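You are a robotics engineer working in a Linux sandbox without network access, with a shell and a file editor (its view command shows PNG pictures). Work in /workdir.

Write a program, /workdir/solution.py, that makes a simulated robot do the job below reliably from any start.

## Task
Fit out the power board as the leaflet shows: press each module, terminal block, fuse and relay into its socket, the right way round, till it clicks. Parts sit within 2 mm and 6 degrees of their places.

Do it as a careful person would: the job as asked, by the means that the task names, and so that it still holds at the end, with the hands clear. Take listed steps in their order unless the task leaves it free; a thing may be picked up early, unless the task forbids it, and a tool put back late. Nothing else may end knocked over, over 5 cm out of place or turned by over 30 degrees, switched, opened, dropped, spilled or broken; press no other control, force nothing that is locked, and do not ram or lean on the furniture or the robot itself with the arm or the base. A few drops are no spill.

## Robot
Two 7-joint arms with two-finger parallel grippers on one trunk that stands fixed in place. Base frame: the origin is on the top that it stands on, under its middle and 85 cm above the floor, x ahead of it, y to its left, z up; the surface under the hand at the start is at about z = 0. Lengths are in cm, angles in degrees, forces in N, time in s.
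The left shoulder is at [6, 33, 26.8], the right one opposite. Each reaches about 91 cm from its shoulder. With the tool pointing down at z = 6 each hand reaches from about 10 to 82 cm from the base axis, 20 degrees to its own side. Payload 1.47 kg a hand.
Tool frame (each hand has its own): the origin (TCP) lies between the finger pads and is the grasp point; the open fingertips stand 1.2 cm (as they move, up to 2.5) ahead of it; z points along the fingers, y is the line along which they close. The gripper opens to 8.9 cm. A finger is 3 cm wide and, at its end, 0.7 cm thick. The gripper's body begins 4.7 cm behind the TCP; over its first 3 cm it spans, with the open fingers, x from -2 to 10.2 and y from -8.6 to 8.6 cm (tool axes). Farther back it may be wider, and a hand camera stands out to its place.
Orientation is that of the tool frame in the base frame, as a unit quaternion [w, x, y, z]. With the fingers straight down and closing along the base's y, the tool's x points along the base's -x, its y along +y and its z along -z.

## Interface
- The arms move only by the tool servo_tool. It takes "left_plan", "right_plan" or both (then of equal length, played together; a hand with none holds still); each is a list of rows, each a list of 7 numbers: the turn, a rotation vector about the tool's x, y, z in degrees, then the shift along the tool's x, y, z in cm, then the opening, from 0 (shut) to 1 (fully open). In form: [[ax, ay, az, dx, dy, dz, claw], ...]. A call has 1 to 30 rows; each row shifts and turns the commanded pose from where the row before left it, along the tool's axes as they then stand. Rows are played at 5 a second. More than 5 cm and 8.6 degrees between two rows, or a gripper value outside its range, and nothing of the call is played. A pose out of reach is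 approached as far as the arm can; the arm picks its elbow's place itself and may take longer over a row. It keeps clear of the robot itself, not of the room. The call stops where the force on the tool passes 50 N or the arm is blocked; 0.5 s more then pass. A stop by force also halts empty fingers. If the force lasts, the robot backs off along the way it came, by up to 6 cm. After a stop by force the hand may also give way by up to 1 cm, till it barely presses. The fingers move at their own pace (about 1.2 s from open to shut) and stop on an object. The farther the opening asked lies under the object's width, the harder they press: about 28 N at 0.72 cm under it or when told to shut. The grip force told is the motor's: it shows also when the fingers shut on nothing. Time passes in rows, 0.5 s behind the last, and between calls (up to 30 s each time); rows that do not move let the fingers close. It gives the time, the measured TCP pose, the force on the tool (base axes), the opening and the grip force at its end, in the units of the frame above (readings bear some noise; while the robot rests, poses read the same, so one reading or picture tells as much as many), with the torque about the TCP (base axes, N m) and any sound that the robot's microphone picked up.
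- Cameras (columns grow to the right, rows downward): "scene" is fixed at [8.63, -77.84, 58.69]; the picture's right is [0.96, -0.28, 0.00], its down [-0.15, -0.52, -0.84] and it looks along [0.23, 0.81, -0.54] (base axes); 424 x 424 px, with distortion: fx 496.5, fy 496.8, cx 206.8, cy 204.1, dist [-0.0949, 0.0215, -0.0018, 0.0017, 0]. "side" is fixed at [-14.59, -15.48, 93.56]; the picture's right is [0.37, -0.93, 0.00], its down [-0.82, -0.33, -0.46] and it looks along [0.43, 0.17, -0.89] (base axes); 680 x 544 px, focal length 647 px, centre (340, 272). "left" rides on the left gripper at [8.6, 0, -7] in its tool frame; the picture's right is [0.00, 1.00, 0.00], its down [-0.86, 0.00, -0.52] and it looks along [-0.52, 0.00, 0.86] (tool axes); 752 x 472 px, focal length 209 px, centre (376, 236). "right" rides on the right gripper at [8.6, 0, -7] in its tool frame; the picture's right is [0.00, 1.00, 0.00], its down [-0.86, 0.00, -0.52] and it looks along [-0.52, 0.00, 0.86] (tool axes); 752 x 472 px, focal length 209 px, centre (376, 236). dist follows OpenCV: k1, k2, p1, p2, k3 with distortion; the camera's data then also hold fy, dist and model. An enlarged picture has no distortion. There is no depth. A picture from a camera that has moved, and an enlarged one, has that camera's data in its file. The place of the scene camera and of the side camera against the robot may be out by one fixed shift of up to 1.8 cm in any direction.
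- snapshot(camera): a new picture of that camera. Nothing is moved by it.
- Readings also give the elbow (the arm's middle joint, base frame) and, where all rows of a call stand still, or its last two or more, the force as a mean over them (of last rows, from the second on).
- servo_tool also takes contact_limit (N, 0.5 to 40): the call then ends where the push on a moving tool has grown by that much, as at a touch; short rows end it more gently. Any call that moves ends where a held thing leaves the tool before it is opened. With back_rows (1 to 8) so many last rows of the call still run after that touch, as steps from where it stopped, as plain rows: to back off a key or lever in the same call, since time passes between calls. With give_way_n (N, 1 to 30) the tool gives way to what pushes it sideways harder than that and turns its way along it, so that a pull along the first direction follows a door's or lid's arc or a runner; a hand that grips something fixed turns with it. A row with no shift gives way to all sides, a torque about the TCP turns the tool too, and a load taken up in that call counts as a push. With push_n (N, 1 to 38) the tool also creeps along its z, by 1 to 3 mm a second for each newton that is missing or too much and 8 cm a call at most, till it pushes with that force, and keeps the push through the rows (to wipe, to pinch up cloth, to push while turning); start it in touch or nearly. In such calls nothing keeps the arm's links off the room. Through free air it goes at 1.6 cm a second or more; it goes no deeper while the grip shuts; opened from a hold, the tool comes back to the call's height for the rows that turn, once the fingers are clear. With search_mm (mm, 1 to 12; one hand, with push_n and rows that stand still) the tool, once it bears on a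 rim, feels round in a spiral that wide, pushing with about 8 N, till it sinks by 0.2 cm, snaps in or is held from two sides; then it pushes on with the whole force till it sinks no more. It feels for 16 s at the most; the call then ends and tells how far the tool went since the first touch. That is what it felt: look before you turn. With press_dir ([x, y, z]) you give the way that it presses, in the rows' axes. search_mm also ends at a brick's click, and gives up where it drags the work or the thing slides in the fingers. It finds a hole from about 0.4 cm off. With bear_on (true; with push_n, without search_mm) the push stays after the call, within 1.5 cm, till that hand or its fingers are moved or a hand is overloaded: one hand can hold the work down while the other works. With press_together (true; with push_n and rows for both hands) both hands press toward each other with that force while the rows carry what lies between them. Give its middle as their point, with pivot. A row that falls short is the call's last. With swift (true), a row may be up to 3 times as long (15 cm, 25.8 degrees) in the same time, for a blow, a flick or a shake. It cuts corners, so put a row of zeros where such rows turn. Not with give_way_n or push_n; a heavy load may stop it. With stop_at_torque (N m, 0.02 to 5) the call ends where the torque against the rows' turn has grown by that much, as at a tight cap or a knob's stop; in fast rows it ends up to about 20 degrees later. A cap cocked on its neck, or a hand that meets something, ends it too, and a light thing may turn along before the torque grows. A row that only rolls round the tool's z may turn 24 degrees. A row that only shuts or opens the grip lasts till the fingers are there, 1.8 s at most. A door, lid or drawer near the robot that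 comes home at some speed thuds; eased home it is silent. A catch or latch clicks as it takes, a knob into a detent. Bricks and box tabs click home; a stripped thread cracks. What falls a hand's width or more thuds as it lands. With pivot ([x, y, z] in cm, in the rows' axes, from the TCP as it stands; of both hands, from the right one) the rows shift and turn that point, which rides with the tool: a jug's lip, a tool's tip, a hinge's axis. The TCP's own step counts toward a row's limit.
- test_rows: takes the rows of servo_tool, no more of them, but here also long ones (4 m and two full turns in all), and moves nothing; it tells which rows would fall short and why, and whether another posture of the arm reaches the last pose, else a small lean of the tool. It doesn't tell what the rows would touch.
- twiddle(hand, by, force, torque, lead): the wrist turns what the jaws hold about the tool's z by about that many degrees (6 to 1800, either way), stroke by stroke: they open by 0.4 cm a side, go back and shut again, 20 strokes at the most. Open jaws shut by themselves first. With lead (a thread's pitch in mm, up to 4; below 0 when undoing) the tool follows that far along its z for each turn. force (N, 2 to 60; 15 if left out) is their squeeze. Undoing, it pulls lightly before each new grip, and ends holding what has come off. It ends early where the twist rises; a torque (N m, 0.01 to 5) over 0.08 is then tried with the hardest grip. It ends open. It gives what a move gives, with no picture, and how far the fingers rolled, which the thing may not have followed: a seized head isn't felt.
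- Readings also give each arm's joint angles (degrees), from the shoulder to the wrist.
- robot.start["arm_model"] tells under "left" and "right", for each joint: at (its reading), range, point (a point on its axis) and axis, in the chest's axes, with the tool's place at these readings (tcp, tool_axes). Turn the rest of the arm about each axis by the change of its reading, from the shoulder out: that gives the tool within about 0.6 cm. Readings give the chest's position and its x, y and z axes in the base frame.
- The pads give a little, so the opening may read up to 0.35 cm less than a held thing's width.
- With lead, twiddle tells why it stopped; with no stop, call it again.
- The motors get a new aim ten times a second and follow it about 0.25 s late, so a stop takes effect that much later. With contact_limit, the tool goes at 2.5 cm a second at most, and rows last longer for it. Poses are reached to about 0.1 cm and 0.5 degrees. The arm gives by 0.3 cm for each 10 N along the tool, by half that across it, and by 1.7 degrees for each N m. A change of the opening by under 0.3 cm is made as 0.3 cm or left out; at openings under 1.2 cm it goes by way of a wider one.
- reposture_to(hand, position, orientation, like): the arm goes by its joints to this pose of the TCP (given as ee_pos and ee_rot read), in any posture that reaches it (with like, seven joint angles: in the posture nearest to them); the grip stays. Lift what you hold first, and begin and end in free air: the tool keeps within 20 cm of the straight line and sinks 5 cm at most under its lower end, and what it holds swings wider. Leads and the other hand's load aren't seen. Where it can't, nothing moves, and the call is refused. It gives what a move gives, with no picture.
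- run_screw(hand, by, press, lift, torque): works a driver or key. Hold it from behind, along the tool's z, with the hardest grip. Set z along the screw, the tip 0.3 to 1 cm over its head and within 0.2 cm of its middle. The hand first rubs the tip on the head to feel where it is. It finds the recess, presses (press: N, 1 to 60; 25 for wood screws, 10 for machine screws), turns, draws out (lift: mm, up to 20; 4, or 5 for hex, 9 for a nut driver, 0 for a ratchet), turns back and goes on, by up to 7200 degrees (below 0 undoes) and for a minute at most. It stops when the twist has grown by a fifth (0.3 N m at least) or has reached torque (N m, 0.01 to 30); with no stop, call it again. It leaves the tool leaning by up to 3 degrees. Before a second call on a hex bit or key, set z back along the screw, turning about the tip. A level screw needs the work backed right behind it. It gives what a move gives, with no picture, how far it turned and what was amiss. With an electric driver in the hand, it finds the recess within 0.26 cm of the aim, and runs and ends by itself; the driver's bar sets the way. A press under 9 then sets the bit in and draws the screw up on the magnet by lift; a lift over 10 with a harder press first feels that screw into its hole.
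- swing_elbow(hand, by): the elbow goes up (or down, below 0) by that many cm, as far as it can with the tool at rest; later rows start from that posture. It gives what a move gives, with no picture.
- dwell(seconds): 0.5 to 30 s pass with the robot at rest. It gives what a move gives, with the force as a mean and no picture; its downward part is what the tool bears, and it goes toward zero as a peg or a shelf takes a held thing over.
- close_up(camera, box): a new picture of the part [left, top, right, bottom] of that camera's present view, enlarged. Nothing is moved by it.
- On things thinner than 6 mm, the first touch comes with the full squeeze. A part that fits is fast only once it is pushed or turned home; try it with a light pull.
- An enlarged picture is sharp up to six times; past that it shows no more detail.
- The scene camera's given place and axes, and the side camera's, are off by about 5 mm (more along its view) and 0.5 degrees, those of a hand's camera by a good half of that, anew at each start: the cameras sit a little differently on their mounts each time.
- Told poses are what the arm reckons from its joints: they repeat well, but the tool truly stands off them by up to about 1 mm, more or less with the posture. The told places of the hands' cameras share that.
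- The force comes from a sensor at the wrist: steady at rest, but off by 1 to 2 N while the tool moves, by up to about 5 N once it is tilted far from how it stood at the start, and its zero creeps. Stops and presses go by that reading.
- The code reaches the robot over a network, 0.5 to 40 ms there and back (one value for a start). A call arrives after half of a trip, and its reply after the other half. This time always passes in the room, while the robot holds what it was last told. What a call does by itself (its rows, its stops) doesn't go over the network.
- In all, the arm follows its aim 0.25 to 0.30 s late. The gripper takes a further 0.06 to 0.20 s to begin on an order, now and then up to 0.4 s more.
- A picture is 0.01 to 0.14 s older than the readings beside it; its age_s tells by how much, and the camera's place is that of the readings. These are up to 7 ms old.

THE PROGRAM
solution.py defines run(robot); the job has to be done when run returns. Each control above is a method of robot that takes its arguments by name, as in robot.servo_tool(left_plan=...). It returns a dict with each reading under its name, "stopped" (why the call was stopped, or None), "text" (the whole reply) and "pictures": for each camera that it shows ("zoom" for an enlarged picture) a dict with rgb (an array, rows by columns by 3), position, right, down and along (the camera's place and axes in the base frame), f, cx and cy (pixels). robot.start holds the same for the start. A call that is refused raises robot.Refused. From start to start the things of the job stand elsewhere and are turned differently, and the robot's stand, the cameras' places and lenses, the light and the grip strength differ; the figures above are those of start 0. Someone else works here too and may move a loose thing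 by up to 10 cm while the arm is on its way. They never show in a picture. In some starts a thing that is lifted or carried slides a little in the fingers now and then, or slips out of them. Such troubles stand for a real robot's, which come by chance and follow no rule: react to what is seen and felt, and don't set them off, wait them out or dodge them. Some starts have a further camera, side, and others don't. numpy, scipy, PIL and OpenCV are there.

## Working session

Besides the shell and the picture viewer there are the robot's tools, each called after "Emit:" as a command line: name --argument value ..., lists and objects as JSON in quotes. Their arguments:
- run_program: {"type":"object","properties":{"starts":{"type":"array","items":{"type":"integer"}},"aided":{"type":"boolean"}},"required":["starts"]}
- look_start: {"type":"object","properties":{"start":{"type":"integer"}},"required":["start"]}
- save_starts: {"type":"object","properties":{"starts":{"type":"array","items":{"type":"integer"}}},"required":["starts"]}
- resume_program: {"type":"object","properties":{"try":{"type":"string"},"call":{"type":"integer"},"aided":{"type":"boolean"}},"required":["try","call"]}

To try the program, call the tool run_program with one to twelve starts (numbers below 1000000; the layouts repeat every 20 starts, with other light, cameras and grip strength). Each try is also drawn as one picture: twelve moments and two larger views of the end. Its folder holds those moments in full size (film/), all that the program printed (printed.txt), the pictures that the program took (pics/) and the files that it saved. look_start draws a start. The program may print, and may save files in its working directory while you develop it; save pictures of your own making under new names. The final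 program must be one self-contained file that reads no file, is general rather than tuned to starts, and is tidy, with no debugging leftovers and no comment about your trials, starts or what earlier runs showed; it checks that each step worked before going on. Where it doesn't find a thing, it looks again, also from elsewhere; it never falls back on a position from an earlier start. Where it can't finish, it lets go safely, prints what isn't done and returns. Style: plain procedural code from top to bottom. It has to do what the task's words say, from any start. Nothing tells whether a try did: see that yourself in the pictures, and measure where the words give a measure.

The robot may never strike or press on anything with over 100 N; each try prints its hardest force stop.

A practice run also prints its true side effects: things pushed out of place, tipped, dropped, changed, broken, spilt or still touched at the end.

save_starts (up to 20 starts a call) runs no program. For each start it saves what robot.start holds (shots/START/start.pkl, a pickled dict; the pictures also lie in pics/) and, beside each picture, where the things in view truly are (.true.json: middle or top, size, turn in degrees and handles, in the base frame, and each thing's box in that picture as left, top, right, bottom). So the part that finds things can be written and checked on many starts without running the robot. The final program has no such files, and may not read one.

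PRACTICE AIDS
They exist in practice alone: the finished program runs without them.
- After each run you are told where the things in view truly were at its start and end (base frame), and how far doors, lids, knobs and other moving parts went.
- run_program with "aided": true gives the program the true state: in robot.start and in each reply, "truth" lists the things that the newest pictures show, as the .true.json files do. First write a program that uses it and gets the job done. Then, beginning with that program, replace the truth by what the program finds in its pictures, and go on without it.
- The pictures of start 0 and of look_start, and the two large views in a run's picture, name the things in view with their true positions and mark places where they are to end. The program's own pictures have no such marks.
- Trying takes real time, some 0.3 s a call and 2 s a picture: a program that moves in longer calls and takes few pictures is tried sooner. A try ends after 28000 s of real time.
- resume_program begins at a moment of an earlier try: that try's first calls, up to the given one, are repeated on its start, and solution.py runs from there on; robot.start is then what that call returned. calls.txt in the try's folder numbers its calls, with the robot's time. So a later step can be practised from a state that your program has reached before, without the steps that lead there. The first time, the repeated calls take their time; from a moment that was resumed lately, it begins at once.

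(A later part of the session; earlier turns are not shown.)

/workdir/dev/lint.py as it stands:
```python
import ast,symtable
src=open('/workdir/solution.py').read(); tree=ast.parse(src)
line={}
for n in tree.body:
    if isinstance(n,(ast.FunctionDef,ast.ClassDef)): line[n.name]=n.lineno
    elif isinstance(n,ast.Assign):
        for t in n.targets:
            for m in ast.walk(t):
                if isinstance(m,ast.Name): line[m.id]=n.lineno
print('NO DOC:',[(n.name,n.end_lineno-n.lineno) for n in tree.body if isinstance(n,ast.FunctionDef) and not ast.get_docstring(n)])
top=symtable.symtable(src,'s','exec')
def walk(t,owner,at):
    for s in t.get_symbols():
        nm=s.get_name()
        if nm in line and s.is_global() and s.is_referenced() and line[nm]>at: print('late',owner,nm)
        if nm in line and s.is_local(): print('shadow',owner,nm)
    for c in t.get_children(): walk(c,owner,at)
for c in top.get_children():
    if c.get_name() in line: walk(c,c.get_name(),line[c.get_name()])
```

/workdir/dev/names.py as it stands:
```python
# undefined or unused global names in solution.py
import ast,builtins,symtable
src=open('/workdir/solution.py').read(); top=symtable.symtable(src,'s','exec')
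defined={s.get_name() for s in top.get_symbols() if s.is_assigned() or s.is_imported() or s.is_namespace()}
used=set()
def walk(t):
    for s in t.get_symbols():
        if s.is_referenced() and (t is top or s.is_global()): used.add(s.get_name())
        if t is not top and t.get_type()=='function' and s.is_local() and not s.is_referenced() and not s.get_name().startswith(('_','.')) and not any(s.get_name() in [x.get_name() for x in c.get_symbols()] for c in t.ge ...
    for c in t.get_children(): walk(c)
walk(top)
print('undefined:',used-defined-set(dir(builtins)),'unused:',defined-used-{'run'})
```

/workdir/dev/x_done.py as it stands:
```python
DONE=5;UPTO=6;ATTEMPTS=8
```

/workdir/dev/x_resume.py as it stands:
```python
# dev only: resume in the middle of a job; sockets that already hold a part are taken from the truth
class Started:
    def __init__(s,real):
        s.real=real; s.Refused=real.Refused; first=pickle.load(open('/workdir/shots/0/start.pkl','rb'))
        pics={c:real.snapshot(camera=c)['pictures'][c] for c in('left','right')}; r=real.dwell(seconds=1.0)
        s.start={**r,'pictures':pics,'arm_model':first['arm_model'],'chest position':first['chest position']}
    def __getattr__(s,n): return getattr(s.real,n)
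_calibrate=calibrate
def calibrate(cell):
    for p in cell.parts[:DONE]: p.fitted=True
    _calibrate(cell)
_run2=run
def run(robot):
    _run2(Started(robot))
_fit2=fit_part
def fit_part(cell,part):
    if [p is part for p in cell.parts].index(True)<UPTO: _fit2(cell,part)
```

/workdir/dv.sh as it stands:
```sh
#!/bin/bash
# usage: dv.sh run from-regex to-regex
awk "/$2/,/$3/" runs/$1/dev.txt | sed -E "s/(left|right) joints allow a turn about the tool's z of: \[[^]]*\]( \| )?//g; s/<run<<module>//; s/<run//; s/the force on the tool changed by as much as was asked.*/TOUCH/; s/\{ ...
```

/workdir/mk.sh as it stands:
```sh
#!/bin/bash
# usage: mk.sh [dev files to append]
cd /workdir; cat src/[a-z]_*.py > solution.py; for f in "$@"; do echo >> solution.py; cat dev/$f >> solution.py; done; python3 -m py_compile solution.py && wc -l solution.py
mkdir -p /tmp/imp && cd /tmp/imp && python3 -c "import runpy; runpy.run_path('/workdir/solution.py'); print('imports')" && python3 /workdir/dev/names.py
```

```bash
cd /workdir; ./dv.sh 035_start123 "PLAN plan_drag right" "PLAN plan_direct" 120 | grep -E "drag" | sed -n 12,30p | cut -d' ' -f3- | cut -c1-90; sed -n 360,366p runs/033_start116/calls.txt; echo "DONE=4;UPTO=5;ATTEMPTS=8" > dev/x_done.py; ./mk.sh devlog.py devrun.py x_done.py x_resume.py | grep -v "unused local"
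```

```text
drag<bring_out<fit_once r [24.24 -0.32 5.34] F [0. 1.6 6. ] w 0.0 g 22.0 
drag<bring_out<fit_once r [24.22 -0.68 5.35] F [-0.3 2.3 6.9] w 0.0 g 21.8 
drag<bring_out<fit_once r [24.24 -1.01 5.35] F [0.1 1.6 7. ] w 0.0 g 21.7 
drag<bring_out<fit_once r [24.22 -1.25 5.37] F [0.6 1.8 6.3] w 0.0 g 21.7 
drag<bring_out<fit_once r [24.22 -1.6 5.34] F [-0.2 2.2 6.9] w 0.0 g 21.7 
drag<bring_out<fit_once r [24.24 -1.9 5.34] F [0.8 1.8 7.6] w 0.0 g 22.3 
drag<bring_out<fit_once r [24.21 -2.12 5.37] F [0.9 2.2 7.2] w 0.0 g 22.2 
drag<bring_out<fit_once r [24.21 -2.5 5.34] F [1. 2.2 6.9] w 0.0 g 22.1 
drag<bring_out<fit_once r [24.24 -2.84 5.34] F [0.6 2. 7.5] w 0.0 g 22.5 
drag<bring_out<fit_once r [24.19 -3.21 5.29] F [0.5 0.3 7.8] w 0.0 g 22.8 
drag<bring_out<fit_once r [24.16 -3.54 5.06] F [ 0.5 -0.9 0.8] w 0.0 g 22.8 
press<drag<bring_out r [24.13 -3.54 4.99] F [ 0.4 -0.9 0.9] w 0.0 g 22.7 
press<drag<bring_out r [24.1 -3.51 4.94] F [-0.8 -1.1 3.7] w 0.0 g 22.8 
press<drag<bring_out r [24.11 -3.49 4.92] F [-0.7 -1.3 4.7] w 0.0 g 21.9 
press<drag<bring_out r [24.12 -3.49 4.92] F [-1.3 -2.2 7.9] w 0.0 g 22.2 
drag<bring_out<fit_once r [24.14 -3.56 4.93] F [-1.1 2.7 6. ] w 0.0 g 22.0 
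drag<bring_out<fit_once r [24.19 -3.85 4.93] F [-0.4 2.2 6.1] w 0.0 g 22.1 
drag<bring_out<fit_once r [24.19 -4.17 4.92] F [-0.1 2.3 6.4] w 0.0 g 21.8 
drag<bring_out<fit_once r [24.17 -4.5 4.92] F [-0.2 2.4 6.3] w 0.0 g 22.5 
360 451.2 s servo_tool
361 453.2 s dwell
362 454.4 s servo_tool
363 457.6 s servo_tool
364 460.9 s reposture_to
365 464.3 s reposture_to
366 465.3 s dwell
2498 solution.py
imports
undefined: set() unused: {'terminal_blocks', 'fuse_blocks', 'edge_colour', 'inner'}
```

Emit:
resume_program --try "033_start116" --call 363 --aided true

```text
start 116: the program ran to its end; ended at 733 s after 175 calls; force stops 0; side effects: none; picture: runs/036_start116/film.png
truly, at the start (base frame, cm): plug-in relay middle [31.4, 18.2, 2.7], turned -98.0 degrees; plug-in relay middle [34.1, 12.9, 2.7], turned -80.0 degrees; red blade fuse middle [19.7, 11.2, 1.8], turned 82.0 degrees; blue blade fuse middle [17.9, 10.4, 0.6], turned -104.0 degrees; yellow blade fuse middle [11.1, 24.2, 0.2], turned 37.0 degrees; small terminal block middle [19.6, -35.3, 1.0], turned 9.0 degrees; large terminal block middle [20.9, -18.8, 1.9], turned 161.0 degrees; driver module middle [32.1, -23.1, 1.9], turned -169.0 degrees; controller module middle [28.7, -17.4, 1.6], turned -32.0 degrees; power board leaflet middle [47.8, -3.0, 13.3], turned -90.0 degrees; fifth-lowest-row sixth-from-left drawer middle [66.9, -9.0, 26.2], slid to 0.0 (shut 0.0, open 11.8); fifth-lowest-row seventh-from-left drawer middle [66.9, -14.9, 26.2], slid to 0.0 (shut 0.0, open 11.8); fourth-lowest-row sixth-from-left drawer middle [66.9, -9.0, 21.7], slid to 0.0 (shut 0.0, open 11.8); fourth-lowest-row seventh-from-left drawer middle [66.9, -14.9, 21.7], slid to 0.0 (shut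 0.0, open 11.8); tied wire coil middle [67.0, -9.0, 21.0], turned -90.0 degrees; short socket strip middle [63.8, -5.7, 15.5], turned -104.0 degrees
truly, at the end (base frame, cm): plug-in relay middle [30.5, 18.3, 2.7], turned -97.0 degrees; plug-in relay middle [33.3, 13.1, 2.7], turned -79.0 degrees; red blade fuse middle [26.2, 4.1, 3.3], turned -89.0 degrees; blue blade fuse middle [16.7, 10.3, 0.5], turned -101.0 degrees; yellow blade fuse middle [11.1, 24.2, 0.2], turned 37.0 degrees; small terminal block middle [22.6, 2.6, 3.2], turned -89.0 degrees; large terminal block middle [22.8, -4.2, 3.2], turned -89.0 degrees; driver module middle [30.4, -5.8, 3.3], turned -89.0 degrees; controller module middle [28.7, -10.1, 3.0], turned -89.0 degrees; servo horn middle [29.9, 42.8, 7.1], turned to -0.0 degrees (shut -92.0, open 92.0); practice board middle [27.0, 54.0, 0.8], turned -86.0 degrees; servo angle dial middle [24.1, 43.8, 3.9], turned to -0.0 degrees (shut -90.0, open 90.0); jumper wire middle [20.6, 47.8, 0.2], turned 50.0 degrees; servo tester switch middle [23.7, 39.4, 3.2], turned to -12.0 degrees (shut -12.0, open 12.0); servo tester middle [26.5, 40.0, 3.5], turned -90.0 degrees; battery pack middle [29.1, 36.2, 4.6], turned -90.0 degrees
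truly, parts that move: fifth-lowest-row sixth-from-left drawer slides from 0 (shut) to 118 (open) mm: 0 at the start, 0 to 0 on the way, 0 at the end; fifth-lowest-row seventh-from-left drawer slides from 0 (shut) to 118 (open) mm: 0 at the start, 0 to 0 on the way, 0 at the end; fourth-lowest-row sixth-from-left drawer slides from 0 (shut) to 118 (open) mm: 0 at the start, 0 to 0 on the way, 0 at the end; fourth-lowest-row seventh-from-left drawer slides from 0 (shut) to 118 (open) mm: 0 at the start, 0 to 0 on the way, 0 at the end; fifth-lowest-row far-right drawer slides from 0 (shut) to 118 (open) mm: 4 at the start, 4 to 4 on the way, 4 at the end; fifth-lowest-row fifth-from-left drawer slides from 0 (shut) to 118 (open) mm: 0 at the start, 0 to 0 on the way, 0 at the end; fifth-lowest-row far-left drawer slides from 0 (shut) to 118 (open) mm: 0 at the start, 0 to 0 on the way, 0 at the end; fifth-lowest-row second-from-left drawer slides from 0 (shut) to 118 (open) mm: 0 at the start, 0 to 0 on the way, 0 at the end
Not done: blue blade fuse, yellow blade fuse, plug-in relay, plug-in relay
t 733.5 calls 172
```

```bash
cd /workdir && ./mk.sh | tail -5; awk 'length>120' solution.py | head; python3 dev/lint.py | tail -n +2; wc -l solution.py; cp -r src bak/src_037pre
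```

```text
unused local ways_out askew
unused local free_way frame
unused local right_way_round lens
unused local press_from_above solids
undefined: set() unused: {'edge_colour', 'terminal_blocks', 'fuse_blocks', 'inner'}
2392 solution.py
```

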